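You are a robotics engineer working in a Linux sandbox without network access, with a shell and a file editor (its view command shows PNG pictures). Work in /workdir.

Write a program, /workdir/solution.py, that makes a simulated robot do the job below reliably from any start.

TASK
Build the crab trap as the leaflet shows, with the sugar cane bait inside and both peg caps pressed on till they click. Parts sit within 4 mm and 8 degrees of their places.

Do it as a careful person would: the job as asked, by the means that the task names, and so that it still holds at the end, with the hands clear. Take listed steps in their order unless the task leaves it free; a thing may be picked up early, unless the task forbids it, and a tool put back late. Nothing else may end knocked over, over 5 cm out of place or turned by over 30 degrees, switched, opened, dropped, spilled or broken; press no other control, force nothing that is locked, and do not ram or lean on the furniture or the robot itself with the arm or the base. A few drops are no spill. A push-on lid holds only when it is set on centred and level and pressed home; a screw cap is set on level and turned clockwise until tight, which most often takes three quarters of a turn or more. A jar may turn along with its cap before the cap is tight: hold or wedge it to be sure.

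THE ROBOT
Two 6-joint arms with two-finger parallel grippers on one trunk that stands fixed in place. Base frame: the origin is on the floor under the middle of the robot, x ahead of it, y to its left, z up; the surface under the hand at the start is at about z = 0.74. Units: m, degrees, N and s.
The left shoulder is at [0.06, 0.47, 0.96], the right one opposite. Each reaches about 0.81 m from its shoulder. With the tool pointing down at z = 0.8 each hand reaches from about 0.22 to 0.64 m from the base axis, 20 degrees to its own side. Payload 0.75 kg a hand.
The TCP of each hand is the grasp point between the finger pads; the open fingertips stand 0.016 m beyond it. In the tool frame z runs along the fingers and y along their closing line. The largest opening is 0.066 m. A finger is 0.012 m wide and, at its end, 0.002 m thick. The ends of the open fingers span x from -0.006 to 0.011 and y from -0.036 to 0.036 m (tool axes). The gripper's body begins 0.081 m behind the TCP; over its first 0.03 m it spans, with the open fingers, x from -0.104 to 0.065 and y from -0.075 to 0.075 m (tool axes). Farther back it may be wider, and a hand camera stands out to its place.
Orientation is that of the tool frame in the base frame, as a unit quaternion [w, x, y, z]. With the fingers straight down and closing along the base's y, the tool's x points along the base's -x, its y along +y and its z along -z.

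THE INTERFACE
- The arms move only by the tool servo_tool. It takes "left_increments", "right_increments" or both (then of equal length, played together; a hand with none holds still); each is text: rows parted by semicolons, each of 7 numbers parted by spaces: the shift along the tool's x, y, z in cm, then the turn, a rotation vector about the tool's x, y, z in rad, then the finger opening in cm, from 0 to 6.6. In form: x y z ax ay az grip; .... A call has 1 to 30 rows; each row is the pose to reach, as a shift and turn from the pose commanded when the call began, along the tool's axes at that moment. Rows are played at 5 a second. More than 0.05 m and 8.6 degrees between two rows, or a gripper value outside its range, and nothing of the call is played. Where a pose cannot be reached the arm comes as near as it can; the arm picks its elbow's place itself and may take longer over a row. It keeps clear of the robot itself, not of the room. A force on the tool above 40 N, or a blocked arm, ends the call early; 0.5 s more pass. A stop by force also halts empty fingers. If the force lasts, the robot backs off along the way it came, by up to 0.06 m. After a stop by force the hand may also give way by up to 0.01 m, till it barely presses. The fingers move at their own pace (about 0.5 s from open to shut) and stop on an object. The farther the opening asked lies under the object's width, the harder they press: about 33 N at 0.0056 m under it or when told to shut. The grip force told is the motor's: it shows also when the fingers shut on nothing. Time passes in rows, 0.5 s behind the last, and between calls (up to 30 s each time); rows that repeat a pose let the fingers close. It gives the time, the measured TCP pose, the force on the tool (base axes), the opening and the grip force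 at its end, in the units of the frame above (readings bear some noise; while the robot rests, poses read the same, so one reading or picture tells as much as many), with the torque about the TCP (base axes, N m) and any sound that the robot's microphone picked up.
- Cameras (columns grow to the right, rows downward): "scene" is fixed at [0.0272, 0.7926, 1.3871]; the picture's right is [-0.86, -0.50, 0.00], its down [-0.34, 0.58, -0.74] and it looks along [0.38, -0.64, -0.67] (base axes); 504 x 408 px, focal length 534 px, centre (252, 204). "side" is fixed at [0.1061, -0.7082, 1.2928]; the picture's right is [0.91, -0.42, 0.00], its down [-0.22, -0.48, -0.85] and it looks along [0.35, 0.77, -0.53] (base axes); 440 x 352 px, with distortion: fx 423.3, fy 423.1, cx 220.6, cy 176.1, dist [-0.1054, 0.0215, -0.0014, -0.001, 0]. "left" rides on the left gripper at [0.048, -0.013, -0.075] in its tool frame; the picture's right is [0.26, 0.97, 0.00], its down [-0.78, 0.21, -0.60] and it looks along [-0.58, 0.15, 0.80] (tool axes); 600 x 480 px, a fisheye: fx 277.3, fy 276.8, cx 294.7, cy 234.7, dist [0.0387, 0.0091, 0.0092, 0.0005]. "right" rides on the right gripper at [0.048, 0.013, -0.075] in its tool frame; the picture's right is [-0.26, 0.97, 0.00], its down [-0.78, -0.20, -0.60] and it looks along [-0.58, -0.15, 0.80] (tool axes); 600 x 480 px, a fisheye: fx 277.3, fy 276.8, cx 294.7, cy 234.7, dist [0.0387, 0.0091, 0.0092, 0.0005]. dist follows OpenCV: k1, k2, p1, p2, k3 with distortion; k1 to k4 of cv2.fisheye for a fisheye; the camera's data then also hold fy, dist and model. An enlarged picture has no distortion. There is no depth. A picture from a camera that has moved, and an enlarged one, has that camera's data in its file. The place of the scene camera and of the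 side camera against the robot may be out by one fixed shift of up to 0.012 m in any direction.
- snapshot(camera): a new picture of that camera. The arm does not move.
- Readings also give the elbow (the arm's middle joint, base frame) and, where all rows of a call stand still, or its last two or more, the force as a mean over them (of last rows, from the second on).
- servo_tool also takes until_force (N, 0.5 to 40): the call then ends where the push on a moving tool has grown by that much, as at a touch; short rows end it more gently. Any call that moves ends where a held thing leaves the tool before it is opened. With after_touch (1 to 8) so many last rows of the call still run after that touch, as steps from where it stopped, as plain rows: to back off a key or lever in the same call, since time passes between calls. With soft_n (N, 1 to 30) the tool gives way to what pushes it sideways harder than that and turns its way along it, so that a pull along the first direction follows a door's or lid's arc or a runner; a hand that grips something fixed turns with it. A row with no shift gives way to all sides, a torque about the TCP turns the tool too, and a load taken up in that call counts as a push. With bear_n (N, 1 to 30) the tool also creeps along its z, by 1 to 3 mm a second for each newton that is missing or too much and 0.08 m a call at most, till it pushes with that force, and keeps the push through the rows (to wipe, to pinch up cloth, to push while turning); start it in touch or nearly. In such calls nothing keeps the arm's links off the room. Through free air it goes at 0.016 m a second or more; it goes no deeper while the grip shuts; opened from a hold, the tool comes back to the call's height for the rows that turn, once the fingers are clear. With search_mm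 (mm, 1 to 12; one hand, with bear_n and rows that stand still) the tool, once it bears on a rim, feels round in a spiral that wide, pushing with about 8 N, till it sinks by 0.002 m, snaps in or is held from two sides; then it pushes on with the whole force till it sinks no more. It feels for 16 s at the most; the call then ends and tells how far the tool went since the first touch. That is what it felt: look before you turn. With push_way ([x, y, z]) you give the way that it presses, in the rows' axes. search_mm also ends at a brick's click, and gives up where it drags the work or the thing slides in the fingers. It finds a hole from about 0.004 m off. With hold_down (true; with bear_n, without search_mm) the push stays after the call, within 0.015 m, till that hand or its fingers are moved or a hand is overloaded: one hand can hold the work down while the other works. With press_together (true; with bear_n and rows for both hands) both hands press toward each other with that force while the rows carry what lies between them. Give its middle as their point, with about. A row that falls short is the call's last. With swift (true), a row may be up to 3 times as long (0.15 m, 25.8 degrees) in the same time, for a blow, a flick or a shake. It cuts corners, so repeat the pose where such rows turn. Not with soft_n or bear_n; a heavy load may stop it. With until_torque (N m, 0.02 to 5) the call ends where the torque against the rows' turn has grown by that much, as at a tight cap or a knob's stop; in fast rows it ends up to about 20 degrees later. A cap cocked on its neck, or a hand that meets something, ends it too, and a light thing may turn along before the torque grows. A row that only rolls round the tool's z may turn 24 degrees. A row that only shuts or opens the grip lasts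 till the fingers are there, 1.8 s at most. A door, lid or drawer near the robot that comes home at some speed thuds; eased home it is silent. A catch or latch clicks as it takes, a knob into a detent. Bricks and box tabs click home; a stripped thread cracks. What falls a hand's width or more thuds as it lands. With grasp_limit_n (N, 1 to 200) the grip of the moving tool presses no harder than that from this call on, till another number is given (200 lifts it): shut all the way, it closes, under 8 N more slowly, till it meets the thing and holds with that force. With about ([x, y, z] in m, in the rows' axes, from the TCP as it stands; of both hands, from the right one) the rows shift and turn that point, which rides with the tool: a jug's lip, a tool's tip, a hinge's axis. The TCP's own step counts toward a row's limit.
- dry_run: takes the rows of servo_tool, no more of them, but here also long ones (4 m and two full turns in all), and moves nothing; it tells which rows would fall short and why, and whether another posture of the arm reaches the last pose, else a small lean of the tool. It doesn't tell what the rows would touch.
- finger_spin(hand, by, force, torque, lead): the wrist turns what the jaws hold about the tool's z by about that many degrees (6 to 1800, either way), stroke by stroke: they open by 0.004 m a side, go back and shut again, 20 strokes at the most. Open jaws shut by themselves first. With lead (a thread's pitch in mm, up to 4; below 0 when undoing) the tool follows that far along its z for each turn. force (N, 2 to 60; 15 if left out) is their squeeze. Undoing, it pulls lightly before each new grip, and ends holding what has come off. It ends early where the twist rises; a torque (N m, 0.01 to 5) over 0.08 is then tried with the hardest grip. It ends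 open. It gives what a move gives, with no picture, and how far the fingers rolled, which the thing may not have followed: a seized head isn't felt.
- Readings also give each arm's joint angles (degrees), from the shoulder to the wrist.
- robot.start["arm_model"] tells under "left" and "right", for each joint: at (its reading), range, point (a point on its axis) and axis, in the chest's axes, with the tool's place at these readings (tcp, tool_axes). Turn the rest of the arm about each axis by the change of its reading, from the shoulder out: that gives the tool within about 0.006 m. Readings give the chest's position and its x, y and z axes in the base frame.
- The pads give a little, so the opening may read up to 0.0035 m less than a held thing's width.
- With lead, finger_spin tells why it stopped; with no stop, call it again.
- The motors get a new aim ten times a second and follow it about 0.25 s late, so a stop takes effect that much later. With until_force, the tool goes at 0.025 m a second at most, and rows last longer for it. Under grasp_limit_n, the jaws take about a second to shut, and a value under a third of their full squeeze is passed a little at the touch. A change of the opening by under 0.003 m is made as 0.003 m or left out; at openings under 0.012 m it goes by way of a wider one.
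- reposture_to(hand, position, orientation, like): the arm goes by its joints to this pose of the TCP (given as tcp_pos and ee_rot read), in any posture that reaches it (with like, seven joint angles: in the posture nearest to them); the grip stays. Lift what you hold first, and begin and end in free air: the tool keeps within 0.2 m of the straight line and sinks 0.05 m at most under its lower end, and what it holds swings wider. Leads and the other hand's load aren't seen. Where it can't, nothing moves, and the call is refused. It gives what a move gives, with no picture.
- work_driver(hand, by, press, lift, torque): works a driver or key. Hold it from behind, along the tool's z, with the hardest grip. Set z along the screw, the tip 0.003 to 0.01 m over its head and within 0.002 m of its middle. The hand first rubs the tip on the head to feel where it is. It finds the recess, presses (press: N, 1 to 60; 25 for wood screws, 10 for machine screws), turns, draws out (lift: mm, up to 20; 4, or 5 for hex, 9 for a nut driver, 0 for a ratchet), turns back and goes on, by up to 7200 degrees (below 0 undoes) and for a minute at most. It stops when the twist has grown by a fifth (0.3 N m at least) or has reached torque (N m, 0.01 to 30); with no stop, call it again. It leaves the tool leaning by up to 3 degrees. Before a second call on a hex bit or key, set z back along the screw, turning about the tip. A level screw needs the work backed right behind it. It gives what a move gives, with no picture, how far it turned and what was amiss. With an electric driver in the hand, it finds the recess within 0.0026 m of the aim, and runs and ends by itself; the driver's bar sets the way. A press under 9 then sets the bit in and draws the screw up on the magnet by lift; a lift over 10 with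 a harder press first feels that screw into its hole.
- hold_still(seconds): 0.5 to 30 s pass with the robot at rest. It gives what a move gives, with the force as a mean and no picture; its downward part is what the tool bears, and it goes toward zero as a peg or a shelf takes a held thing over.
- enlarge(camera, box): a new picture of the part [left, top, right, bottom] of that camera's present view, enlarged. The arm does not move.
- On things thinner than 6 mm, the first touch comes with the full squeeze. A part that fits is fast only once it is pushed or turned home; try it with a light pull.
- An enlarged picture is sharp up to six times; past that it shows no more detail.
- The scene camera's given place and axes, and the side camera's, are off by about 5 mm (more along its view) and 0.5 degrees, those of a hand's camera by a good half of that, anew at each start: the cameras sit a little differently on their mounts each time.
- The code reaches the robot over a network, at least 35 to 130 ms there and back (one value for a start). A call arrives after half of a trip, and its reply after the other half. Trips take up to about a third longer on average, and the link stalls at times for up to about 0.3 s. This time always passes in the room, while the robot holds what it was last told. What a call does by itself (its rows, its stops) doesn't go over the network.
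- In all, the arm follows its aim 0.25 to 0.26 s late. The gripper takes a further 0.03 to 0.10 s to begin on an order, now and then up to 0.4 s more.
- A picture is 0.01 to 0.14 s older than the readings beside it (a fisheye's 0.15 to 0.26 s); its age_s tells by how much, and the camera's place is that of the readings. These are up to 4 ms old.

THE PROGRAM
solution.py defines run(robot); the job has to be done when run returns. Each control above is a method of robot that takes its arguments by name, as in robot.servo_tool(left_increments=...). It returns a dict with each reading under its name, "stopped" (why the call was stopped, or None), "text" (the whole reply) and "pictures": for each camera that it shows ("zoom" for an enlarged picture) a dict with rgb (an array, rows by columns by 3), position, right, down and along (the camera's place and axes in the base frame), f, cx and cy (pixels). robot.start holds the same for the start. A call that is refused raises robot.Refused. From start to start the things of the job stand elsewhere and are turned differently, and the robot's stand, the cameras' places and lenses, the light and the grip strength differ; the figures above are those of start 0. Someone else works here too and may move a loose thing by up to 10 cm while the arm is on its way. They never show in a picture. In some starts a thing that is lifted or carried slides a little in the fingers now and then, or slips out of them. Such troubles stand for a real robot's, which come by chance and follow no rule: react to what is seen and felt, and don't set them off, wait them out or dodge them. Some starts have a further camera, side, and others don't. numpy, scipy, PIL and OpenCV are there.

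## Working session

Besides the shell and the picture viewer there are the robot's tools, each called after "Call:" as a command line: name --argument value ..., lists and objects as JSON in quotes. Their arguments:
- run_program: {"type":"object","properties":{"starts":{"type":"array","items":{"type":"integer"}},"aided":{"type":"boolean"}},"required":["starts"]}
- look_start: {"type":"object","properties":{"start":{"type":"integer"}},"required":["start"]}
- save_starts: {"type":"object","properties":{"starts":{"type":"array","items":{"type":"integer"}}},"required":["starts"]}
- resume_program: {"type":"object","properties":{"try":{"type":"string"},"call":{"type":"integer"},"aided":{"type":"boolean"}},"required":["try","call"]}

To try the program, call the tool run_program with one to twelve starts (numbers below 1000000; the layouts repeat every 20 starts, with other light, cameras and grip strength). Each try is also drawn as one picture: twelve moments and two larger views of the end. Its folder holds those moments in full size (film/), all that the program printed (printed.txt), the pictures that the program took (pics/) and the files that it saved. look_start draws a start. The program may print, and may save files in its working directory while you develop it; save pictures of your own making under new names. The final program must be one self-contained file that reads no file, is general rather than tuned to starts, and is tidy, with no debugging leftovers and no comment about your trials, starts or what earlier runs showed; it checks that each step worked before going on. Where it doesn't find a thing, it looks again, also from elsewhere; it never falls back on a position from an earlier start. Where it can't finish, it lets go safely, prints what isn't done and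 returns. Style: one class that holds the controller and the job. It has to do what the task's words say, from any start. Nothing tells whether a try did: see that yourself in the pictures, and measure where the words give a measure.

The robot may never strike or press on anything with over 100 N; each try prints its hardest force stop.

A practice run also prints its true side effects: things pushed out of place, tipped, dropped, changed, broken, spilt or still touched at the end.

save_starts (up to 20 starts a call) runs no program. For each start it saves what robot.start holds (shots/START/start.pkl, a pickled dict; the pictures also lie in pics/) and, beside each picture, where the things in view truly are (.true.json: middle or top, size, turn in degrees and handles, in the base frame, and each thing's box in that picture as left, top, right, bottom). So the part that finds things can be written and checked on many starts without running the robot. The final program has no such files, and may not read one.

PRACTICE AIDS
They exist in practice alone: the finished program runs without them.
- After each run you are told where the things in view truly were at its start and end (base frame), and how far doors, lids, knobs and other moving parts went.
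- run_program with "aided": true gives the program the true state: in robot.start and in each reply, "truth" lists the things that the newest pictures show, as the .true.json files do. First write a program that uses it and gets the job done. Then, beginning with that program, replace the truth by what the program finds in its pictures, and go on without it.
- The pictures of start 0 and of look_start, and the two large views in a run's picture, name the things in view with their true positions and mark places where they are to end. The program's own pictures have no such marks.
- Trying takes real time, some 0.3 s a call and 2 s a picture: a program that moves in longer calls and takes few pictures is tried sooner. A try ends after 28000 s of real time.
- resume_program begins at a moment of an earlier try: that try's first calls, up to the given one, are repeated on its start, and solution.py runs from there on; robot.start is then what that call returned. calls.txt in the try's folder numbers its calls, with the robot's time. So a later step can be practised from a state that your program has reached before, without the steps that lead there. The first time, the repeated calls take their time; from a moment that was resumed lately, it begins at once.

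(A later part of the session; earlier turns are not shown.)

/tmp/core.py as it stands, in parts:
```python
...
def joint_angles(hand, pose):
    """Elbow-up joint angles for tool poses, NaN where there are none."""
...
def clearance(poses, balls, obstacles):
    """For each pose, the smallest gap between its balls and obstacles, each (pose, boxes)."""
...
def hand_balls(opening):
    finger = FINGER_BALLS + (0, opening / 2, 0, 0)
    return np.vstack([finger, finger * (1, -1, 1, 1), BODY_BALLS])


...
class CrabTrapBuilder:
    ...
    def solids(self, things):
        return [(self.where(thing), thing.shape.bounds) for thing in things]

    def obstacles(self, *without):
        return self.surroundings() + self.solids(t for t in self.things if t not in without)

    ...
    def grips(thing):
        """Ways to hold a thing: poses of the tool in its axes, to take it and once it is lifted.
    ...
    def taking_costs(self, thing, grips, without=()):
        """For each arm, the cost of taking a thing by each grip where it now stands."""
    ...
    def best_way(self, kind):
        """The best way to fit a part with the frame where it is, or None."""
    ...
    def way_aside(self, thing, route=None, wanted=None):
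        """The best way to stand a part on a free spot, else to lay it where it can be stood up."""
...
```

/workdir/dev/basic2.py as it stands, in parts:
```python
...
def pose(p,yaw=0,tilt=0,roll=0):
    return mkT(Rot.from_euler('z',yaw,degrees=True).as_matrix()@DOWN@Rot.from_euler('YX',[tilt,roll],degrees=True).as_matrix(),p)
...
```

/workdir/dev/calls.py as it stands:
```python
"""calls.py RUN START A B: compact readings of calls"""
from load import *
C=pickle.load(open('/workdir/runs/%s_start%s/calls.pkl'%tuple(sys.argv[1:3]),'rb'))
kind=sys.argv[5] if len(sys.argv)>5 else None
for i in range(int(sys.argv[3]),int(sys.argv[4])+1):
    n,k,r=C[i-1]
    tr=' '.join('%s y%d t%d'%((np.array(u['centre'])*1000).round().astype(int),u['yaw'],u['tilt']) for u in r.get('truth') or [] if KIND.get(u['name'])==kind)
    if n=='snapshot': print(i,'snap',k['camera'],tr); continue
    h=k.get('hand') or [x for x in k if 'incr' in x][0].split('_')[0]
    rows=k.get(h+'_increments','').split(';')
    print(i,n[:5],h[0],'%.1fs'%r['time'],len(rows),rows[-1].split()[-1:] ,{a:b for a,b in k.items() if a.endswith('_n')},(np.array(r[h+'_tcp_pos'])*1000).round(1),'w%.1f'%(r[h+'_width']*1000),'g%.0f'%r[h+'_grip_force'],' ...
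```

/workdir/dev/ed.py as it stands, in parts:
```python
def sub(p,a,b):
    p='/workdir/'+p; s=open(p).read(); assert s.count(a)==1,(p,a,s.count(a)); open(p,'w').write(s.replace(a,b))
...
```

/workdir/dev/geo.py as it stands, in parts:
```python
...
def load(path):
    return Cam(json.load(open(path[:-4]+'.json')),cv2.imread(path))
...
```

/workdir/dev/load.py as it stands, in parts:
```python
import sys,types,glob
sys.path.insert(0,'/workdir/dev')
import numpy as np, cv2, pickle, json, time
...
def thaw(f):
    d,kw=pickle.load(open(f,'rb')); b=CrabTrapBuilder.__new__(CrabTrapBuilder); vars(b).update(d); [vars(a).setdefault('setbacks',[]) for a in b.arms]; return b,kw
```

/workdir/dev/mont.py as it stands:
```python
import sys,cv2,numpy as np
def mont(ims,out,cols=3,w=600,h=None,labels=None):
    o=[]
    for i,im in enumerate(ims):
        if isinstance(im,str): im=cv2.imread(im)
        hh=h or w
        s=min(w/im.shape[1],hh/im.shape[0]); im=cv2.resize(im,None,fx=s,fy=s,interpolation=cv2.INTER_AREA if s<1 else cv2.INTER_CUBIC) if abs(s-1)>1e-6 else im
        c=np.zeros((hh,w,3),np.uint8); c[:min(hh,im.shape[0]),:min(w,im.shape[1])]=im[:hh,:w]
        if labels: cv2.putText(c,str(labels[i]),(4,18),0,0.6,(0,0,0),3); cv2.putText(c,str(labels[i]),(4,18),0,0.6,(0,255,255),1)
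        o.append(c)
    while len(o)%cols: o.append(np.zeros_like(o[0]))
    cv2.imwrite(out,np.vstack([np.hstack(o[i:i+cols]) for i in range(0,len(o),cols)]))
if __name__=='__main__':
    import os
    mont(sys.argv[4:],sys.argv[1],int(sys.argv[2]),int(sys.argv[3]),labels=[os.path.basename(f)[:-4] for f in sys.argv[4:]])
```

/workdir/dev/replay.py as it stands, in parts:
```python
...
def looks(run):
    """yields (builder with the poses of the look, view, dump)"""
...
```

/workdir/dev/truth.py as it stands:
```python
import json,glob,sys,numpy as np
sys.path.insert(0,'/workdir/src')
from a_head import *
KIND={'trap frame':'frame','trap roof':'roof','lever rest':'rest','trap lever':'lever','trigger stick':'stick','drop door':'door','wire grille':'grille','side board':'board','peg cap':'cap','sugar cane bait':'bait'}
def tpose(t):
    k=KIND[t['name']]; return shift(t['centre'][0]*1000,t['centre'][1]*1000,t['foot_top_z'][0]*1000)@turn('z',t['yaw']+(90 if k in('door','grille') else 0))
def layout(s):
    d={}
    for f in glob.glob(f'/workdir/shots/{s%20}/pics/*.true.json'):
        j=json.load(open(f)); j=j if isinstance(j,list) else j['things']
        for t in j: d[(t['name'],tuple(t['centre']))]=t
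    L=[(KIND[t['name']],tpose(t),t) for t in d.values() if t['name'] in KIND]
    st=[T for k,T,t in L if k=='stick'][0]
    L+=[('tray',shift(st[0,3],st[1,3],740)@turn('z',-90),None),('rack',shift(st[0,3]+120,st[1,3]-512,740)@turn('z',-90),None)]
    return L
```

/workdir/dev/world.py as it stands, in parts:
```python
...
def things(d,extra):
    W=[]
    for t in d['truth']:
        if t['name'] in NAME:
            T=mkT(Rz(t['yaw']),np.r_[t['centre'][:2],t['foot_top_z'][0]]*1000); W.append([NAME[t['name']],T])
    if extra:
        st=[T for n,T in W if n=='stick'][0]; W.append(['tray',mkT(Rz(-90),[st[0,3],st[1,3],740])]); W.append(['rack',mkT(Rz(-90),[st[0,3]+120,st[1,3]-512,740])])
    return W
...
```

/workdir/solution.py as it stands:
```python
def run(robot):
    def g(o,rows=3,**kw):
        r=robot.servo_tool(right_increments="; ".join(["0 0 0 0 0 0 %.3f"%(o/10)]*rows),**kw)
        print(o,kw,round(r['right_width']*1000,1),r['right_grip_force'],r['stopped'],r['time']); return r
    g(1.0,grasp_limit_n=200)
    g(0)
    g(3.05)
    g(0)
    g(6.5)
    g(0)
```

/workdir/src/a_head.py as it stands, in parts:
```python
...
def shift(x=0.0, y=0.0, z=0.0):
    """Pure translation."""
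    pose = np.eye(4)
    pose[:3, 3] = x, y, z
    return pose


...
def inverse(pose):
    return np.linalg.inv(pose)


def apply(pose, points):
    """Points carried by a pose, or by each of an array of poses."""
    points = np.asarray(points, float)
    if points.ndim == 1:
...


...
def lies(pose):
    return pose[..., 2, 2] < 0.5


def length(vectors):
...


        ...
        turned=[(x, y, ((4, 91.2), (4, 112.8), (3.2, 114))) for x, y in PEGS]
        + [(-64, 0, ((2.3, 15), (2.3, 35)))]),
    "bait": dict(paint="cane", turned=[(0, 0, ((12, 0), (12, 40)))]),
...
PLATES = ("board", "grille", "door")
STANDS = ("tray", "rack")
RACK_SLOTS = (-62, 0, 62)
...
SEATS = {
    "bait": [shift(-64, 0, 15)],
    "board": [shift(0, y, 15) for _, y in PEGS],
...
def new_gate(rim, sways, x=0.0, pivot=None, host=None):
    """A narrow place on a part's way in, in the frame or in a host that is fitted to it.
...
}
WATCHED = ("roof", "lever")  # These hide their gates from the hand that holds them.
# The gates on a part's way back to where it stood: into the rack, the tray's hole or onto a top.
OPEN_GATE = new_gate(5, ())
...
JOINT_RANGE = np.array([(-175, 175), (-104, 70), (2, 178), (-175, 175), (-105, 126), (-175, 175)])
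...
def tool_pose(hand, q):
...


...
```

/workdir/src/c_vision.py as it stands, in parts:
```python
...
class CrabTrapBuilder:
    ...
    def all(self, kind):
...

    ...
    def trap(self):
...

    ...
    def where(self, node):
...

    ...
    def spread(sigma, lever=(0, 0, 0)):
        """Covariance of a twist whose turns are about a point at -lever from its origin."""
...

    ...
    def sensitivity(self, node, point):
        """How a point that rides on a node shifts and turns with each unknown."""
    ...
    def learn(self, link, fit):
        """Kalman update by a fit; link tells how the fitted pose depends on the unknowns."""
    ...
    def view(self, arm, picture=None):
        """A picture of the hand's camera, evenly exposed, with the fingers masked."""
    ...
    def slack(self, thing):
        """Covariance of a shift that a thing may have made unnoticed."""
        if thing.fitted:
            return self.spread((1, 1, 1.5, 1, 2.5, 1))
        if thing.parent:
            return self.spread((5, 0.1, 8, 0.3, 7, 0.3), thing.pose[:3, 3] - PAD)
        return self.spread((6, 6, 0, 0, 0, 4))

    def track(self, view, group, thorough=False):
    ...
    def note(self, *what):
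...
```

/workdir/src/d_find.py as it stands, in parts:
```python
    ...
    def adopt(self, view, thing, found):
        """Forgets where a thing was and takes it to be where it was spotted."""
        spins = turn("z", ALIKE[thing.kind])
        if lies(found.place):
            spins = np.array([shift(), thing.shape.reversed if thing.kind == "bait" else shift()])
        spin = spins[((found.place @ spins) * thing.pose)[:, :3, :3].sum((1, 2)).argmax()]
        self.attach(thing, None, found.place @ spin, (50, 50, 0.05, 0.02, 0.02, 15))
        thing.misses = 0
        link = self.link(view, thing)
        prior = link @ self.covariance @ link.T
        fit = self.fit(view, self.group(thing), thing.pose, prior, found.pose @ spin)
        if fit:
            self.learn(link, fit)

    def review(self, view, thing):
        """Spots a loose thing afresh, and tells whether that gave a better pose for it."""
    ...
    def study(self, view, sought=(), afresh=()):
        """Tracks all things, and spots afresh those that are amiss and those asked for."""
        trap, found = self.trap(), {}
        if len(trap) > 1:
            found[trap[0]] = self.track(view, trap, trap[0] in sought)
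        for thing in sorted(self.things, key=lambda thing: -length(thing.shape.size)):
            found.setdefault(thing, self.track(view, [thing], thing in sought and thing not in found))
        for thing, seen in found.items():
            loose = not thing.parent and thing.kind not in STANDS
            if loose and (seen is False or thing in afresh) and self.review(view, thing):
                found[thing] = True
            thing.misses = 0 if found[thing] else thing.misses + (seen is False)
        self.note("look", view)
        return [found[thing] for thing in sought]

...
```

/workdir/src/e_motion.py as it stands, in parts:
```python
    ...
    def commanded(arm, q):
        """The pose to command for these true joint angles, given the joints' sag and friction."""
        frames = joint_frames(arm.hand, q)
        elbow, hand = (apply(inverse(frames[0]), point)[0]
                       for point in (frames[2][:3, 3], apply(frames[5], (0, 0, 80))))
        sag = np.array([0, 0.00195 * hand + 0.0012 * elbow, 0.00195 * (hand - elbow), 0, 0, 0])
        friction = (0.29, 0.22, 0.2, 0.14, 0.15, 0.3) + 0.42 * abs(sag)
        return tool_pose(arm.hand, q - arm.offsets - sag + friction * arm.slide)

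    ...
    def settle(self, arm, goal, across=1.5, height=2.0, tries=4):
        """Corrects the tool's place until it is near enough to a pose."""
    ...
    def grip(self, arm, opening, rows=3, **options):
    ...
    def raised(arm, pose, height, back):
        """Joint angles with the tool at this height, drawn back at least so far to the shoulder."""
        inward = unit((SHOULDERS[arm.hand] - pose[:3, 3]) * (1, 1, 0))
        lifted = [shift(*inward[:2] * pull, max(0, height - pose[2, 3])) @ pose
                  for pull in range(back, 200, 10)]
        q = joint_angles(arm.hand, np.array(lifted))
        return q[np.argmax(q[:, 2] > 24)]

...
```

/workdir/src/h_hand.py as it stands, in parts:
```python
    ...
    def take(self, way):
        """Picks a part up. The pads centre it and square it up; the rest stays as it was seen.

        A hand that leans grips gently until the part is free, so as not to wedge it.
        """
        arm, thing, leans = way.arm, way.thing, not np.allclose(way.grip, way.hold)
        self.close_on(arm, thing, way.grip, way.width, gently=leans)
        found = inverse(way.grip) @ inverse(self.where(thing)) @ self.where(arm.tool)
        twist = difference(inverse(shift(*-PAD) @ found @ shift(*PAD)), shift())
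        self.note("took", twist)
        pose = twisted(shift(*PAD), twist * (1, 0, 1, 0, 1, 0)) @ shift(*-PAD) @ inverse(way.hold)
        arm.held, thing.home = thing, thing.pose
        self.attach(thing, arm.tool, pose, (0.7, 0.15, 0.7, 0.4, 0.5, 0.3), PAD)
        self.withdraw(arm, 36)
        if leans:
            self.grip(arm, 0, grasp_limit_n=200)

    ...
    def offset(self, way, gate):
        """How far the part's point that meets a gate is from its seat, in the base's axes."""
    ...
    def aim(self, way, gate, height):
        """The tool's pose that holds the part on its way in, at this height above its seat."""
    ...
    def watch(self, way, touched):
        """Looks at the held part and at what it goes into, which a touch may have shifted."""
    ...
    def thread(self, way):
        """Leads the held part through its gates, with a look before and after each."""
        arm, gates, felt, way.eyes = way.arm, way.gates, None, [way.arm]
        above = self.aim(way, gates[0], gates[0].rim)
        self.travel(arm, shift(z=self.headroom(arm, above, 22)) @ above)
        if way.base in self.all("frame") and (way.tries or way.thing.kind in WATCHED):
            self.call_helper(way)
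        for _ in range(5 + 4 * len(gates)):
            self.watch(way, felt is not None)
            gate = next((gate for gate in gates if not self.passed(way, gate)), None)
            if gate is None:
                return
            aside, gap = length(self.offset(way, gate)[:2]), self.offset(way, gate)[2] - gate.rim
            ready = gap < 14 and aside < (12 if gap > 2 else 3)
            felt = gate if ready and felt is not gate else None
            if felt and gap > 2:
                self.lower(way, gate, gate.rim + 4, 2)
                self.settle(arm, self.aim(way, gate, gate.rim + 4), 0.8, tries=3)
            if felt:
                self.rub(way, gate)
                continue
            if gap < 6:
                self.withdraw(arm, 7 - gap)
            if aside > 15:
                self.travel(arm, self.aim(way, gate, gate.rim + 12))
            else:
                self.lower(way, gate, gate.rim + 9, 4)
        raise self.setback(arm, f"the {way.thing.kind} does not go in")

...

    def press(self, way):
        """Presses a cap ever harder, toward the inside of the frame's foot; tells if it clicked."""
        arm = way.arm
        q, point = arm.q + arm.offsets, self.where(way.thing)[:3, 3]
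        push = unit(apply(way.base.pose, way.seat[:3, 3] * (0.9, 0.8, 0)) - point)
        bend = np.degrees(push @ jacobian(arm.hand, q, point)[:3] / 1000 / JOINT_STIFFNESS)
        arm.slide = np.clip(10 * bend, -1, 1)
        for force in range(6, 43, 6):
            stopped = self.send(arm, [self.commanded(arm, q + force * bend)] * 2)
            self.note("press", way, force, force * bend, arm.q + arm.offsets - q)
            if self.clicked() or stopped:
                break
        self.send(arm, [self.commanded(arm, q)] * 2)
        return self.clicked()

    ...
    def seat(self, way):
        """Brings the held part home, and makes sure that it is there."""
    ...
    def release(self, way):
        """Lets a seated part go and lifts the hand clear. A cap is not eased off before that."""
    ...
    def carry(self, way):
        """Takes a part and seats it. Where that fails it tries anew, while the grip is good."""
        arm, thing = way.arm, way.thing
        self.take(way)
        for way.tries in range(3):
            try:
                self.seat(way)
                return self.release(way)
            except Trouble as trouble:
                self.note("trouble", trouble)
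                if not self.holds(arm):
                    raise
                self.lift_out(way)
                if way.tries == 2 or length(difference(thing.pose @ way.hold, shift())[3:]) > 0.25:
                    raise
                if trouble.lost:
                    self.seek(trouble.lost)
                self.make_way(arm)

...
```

```bash
cd /workdir && cp -r src /tmp/src_028 && python3 - <<'E'
import sys; sys.path.insert(0,'dev')
from ed import *
A,C,D,E_,F,G,H=['src/'+f for f in ('a_head.py','c_vision.py','d_find.py','e_motion.py','f_plan.py','g_frame.py','h_hand.py')]
# bait seat
sub(A,'[(-64, 0, ((2.3, 15), (2.3, 35)))]','[(-62, 0, ((2.3, 15), (2.3, 35)))]')
sub(A,'"bait": [shift(-64, 0, 15)]','"bait": [shift(-62, 0, 15.5)]')
# helper for all, centring
sub(A,'''WATCHED = ("roof", "lever")  # These hide their gates from the hand that holds them.
''','''# These parts have play in their seats, which adds up unless each is set to the middle of its own.
CENTRED, MIDDLE = ("roof", "rest", "lever", "stick"), new_gate(0, ())
''')
sub(H,'''        if way.base in self.all("frame") and (way.tries or way.thing.kind in WATCHED):
''','''        if way.base:
''')
sub(H,'''    def press(self, way):''','''    def centre(self, way):
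        """Shifts a seated part to the middle of its play."""
        for _ in range(3):
            if length(self.offset(way, MIDDLE)[:2]) < 0.9:
                return
            self.settle(way.arm, self.aim(way, MIDDLE, 0.3), 0.5, tries=3)
            self.watch(way, True)
        self.note("centre", self.offset(way, MIDDLE))

    def press(self, way):''')
sub(H,'''                self.seat(way)
                return self.release(way)''','''                self.seat(way)
                if way.base and thing.kind in CENTRED:
                    self.centre(way)
                return self.release(way)''')
sub(H,'self.grip(arm, 0, grasp_limit_n=200)','self.grip(arm, 3.1, grasp_limit_n=200)')
# plates keep to their slots
sub(C,'''        return self.spread((6, 6, 0, 0, 0, 4))
''','''        if self.racked(thing):
            return np.pad(np.outer(6 * thing.pose[:3, 0], 6 * thing.pose[:3, 0]), (0, 3))
        return self.spread((6, 6, 0, 0, 0, 4))

    @staticmethod
    def racked(thing):
        return thing.kind in PLATES and not thing.parent and not lies(thing.pose)

    def keep_in_slot(self, plate):
        """Takes in that both ends of a plate stand in the nearest slot of the rack."""
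        rack, ends = self.all("rack")[0], apply(plate.pose, [(-50, 0, 0), (50, 0, 0)])
        link = rack.pose[:3, 1] @ np.array(
            [self.sensitivity(plate, end) - self.sensitivity(rack, end) for end in ends])[:, :3]
        across = apply(inverse(rack.pose), ends)[:, 1]
        miss = min((slot - across for slot in RACK_SLOTS), key=length)
        weight = inverse(link @ self.covariance @ link.T + 0.6 ** 2 * np.eye(2))
        self.learn(link, SimpleNamespace(pull=weight @ miss, weight=weight))
''')
sub(D,'''        trap, found = self.trap(), {}
''','''        trap, found = self.trap(), {}
        for plate in filter(self.racked, self.things):
            self.keep_in_slot(plate)
''')
sub(D,'''        thing.misses = 0
''','''        thing.misses = 0
        if self.racked(thing):
            self.keep_in_slot(thing)
''')
sub(D,'''            loose = not thing.parent and thing.kind not in STANDS
            if loose and (seen is False or thing in afresh) and self.review(view, thing):
                found[thing] = True
            thing.misses = 0 if found[thing] else thing.misses + (seen is False)
''','''            near = length((self.where(thing) - self.where(view.arm.camera))[:3, 3]) < 400
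            amiss = seen is False and (near or thing in sought)
            loose = not thing.parent and thing.kind not in STANDS
            if loose and (amiss or thing in afresh) and self.review(view, thing):
                found[thing] = True
            thing.misses = 0 if found[thing] else thing.misses + amiss
''')
# joint limits
sub(E_,'''        return tool_pose(arm.hand, q - arm.offsets - sag + friction * arm.slide)''','''        aims = q - arm.offsets - sag + friction * arm.slide
        return tool_pose(arm.hand, np.clip(aims, *(JOINT_RANGE + (0.5, -0.5)).T))''')
sub(E_,'''        return q[np.argmax(q[:, 2] > 24)]''','''        return np.clip(q[np.argmax(q[:, 2] > 24)], *(JOINT_RANGE + (6, -6)).T + arm.offsets)''')
E
dev/mk.sh dev/m7.py; dev/L.sh 028 88 284 326 200 | grep -v ' rub '; python3 dev/calls.py 028 88 285 326 cap | grep snap | cut -c1-100
```

```text
2392 solution.py
[284] LOOK l trap 342 0.77/1.0/2 frame 54 0.74/1.0/0 
[284] PLACED cap True [-0.1 -0.1 0.1 0 0 0] err [-0.5 0.6 0.2] 399s
[284] ASIDE cap left [524.2 556.1] 7.10
[286] LOOK l <cap 0.89/40L 0.88/40L> 
[288] LOOK l 
[289] took [-0.3 -0.6 -0.7 0.1 0.1 -0.2]
[292] LOOK l cap 25 0.80/1.0/6 | slid [-0.3 -1.6 0.3] err [1.1 -2.1 0.3]
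[292] off [-0.3 0.3 26.4 0.3 -0.1 0.2]
[294] LOOK l cap 24 0.80/1.0/1 | slid [-0.1 -2 1.2] err [1.5 -2.1 0.5]
[294] off [-0.3 -0.3 0.3 0.8 0.5 0.4]
[298] LOOK l <cap 0.94/40L 0.94/40L> 
[298] ASIDE cap left [524.1 555.9] 6.55
[300] LOOK l <cap 0.97/40L 0.97/40L> 
[302] LOOK l 
[303] took [-0.1 0 0.2 0.1 0 0.1]
[306] LOOK l cap 27 0.82/1.0/2 | slid [-0.2 -0.8 0.1] err [2.1 -1.8 0.4]
[306] off [0.6 -0.5 27.3 0.1 0 -0.2]
[308] LOOK l cap 28 0.82/1.0/0 | slid [-0.2 -1 0.2] err [2.5 -1.8 -0.7]
[308] off [1.5 -0.2 0.3 0.1 -0.3 -0.1]
[312] LOOK l <cap 0.93/40L 0.92/40L> 
[312] ASIDE cap left [544.1 532.2] 34.88
[314] LOOK l <cap 0.90/43L 0.89/43L> 
[316] LOOK l 
[317] took [0.6 1 0.3 0.2 0.3 0.2]
[320] LOOK l cap 32 0.79/0.7/15 (w 32 0.80/1) | slid [2.5 0.7 -0.2] err [3.4 -1.8 0.1]
[320] off [3.7 -2.4 23.9 -0.1 -0.5 0.2]
[322] LOOK l cap 32 0.81/0.8/1 | slid [2.7 0.9 -1.5] err [3.5 -2.8 0.1]
[322] off [1.6 -1 -0.1 1.1 -0.2 0]
[326] LOOK l <cap 1.03/48 1.03/48> 
[326] WAY cap left 3 grip [0 -3 20] [0 0 -1]
286 snap left [390  19 851] y-136 t0 [434 560 750] y8 t87
288 snap left [390  19 851] y-136 t0 [434 560 750] y8 t87
292 snap left [390  19 851] y-136 t0 [519 548 777] y-139 t88
294 snap left [390  19 851] y-136 t0 [519 547 751] y-138 t88
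298 snap left [390  19 851] y-136 t0 [521 549 750] y-145 t88
300 snap left [390  19 851] y-136 t0 [521 549 750] y-145 t88
302 snap left [390  19 851] y-136 t0 [521 549 750] y-145 t88
306 snap left [390  19 851] y-136 t0 [520 546 778] y-148 t89
308 snap left [390  19 851] y-136 t0 [521 546 750] y-147 t89
312 snap left [390  19 851] y-136 t0 [521 546 750] y-143 t87
314 snap left [390  19 851] y-136 t0 [521 546 750] y-143 t87
316 snap left [390  19 851] y-136 t0 [521 546 750] y-143 t87
320 snap left [390  19 851] y-136 t0 [538 528 774] y66 t3
322 snap left [390  19 851] y-136 t0 [535 529 750] y66 t3
326 snap left [390  19 851] y-136 t0 [536 530 750] y66 t0
```

```bash
cd /workdir && cat > /tmp/t.py <<'E'
import sys; sys.path.insert(0,'/workdir/dev')
from load import *
b,kw=thaw('/workdir/runs/028_start88/step_0284.pkl')
L={d['n']:d for d in pickle.load(open('/workdir/runs/028_start88/looks.pkl','rb'))}
cap=b.loose('cap')[0]; i=b.things.index(cap)
for n in (284,298,312):
    cap.pose=L[n]['things'][i][1]; print(n,cap.pose[:3,3],cap.pose[:3,2],cap.pose[:3,0])
    g=b.grips(cap); c=b.taking_costs(cap,g)[0]
    for j in np.argsort(c)[:3]: print('   ',c[j].round(1),g.tilt[j],(cap.pose@g.taking[j])[:3,2],joint_angles('left',cap.pose@g.taking[j]).round())
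    tools=cap.pose@g.taking; m=(g.tilt==-45); j=np.flatnonzero(m)[np.argmin(tools[m][:,2,2])]; T=tools[j]; balls=hand_balls(40)
    print('  best slant',T[:3,2],joint_angles('left',T).round(),joint_angles('left',shift(z=28)@T).round(),[clearance(T[None],balls,[o]).round(1)[0] for o in b.obstacles(cap)][:9],clearance(T[None],balls,b.solids([cap])))
    w=b.best_way('cap'); print('  way',w.relay,w.cost,w.grip[:3,2]); w2=b.way_aside(cap,wanted=([w.arm],w.grip)); print('  aside',w2.cost,lies(w2.seat),w2.seat[:3,3],w2.seat[:3,2])
    w2=b.way_aside(cap); print('  aside',w2.cost,lies(w2.seat),w2.seat[:3,3],w2.seat[:3,2])
E
python3 /tmp/t.py
```

```text
284 [442.97 551.27 750.4 ] [ 0.01  1.   -0.  ] [ 0. -0. -1.]
    inf -45.0 [-0.01 -0.71 -0.71] [ 32.  47.  93. -38.  73. -35.]
    inf -30.0 [-0.01 -0.87 -0.5 ] [ 36.  55.  85. -45.  87. -31.]
    inf -15.0 [-0.01 -0.97 -0.26] [ 37.  65.  77. -51. 100. -30.]
  best slant [-0.01 -0.71 -0.71] [ 32.  47.  93. -38.  73. -35.] [ 32.  43.  94. -38.  76. -37.] [np.float64(2.1), np.float64(-49.5), np.float64(60.0), np.float64(60.0), np.float64(60.0), np.float64(60.0), np.float64(60.0), np.float64(9.4), np.float64(60.0)] [8.6]
  way True 10.476573591463803 [ 0.  0. -1.]
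  aside 7.103284909886429 True [524.21 556.07 750.4 ] [ 0.5  -0.87  0.  ]
  aside 7.103284909886429 True [524.21 556.07 750.4 ] [ 0.5  -0.87  0.  ]
298 [525.75 558.19 750.4 ] [ 0.52 -0.85  0.  ] [ 0. -0. -1.]
    inf -45.0 [-0.37  0.6  -0.71] [-5. 62. 58. 35. 90. 44.]
    inf -30.0 [-0.45  0.74 -0.5 ] [ -8.  74.  43.  44. 105.  46.]
    inf -15.0 [-0.51  0.82 -0.26] [-9. nan nan nan nan nan]
  best slant [-0.37  0.6  -0.71] [-5. 62. 58. 35. 90. 44.] [-5. 59. 59. 35. 92. 45.] [np.float64(2.1), np.float64(50.5), np.float64(1.2), np.float64(60.0), np.float64(60.0), np.float64(60.0), np.float64(60.0), np.float64(40.4), np.float64(60.0)] [8.6]
  way True 10.476573591463803 [ 0.  0. -1.]
  aside 6.5513635463385596 True [524.21 556.07 750.4 ] [ 0.5  -0.87  0.  ]
  aside 6.5513635463385596 True [524.21 556.07 750.4 ] [ 0.5  -0.87  0.  ]
312 [525.65 555.79 750.4 ] [ 0.5  -0.87  0.  ] [ 0. -0. -1.]
    7.1 -45.0 [-0.35  0.61 -0.71] [-6. 62. 60. 35. 89. 44.]
    inf -30.0 [-0.43  0.75 -0.5 ] [ -8.  73.  46.  44. 104.  45.]
    inf -15.0 [-0.48  0.84 -0.26] [-10.  88.  23.  58. 119.  55.]
  best slant [-0.35  0.61 -0.71] [-6. 62. 60. 35. 89. 44.] [-6. 58. 61. 35. 91. 45.] [np.float64(2.1), np.float64(53.5), np.float64(4.2), np.float64(60.0), np.float64(60.0), np.float64(60.0), np.float64(60.0), np.float64(39.9), np.float64(60.0)] [8.6]
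  way True 10.476573591463803 [ 0.  0. -1.]
  aside 34.87784761906428 False [544.18 532.38 740.  ] [0. 0. 1.]
  aside 9.877847619064276 False [544.18 532.38 740.  ] [0. 0. 1.]
```

```bash
cd /workdir && ls && wc -l src/* && cat dev/mk.sh && cat dev/final.py
```

```text
__pycache__
dev
pics
runs
shots
solution.py
src
start0
   344 src/a_head.py
   248 src/b_geom.py
   374 src/c_vision.py
   294 src/d_find.py
   209 src/e_motion.py
   193 src/f_plan.py
   189 src/g_frame.py
   428 src/h_hand.py
     3 src/y_run.py
  2282 total
#!/bin/bash
# mk.sh main.py : solution.py = core + harness + main
cd /workdir; cat src/[a-x]_*.py dev/harness.py "$@" > solution.py; python3 -m py_compile solution.py && wc -l solution.py
"""Writes the clean solution.py: the sources without the development hooks."""
import glob,re,sys,ast
src=''.join(open(f).read() for f in sorted(glob.glob('/workdir/src/[a-y]_*.py')))
src=src.replace('''
    def note(self, *what):
        pass
''','')
src=re.sub(r'^ *self\.note\(.*\)\n','',src,flags=re.M)
src=re.sub(r'\n\n\n+(    # ----)',r'\n\n\1',src)
src=re.sub(r'\n+(class Trouble|def run\()',r'\n\n\n\1',src)
assert 'note' not in src
ast.parse(src)
out=sys.argv[1] if len(sys.argv)>1 else '/workdir/solution.py'
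open(out,'w').write(src)
print(len(src.splitlines()),'lines; long:',[i+1 for i,l in enumerate(src.splitlines()) if len(l)>100])
```

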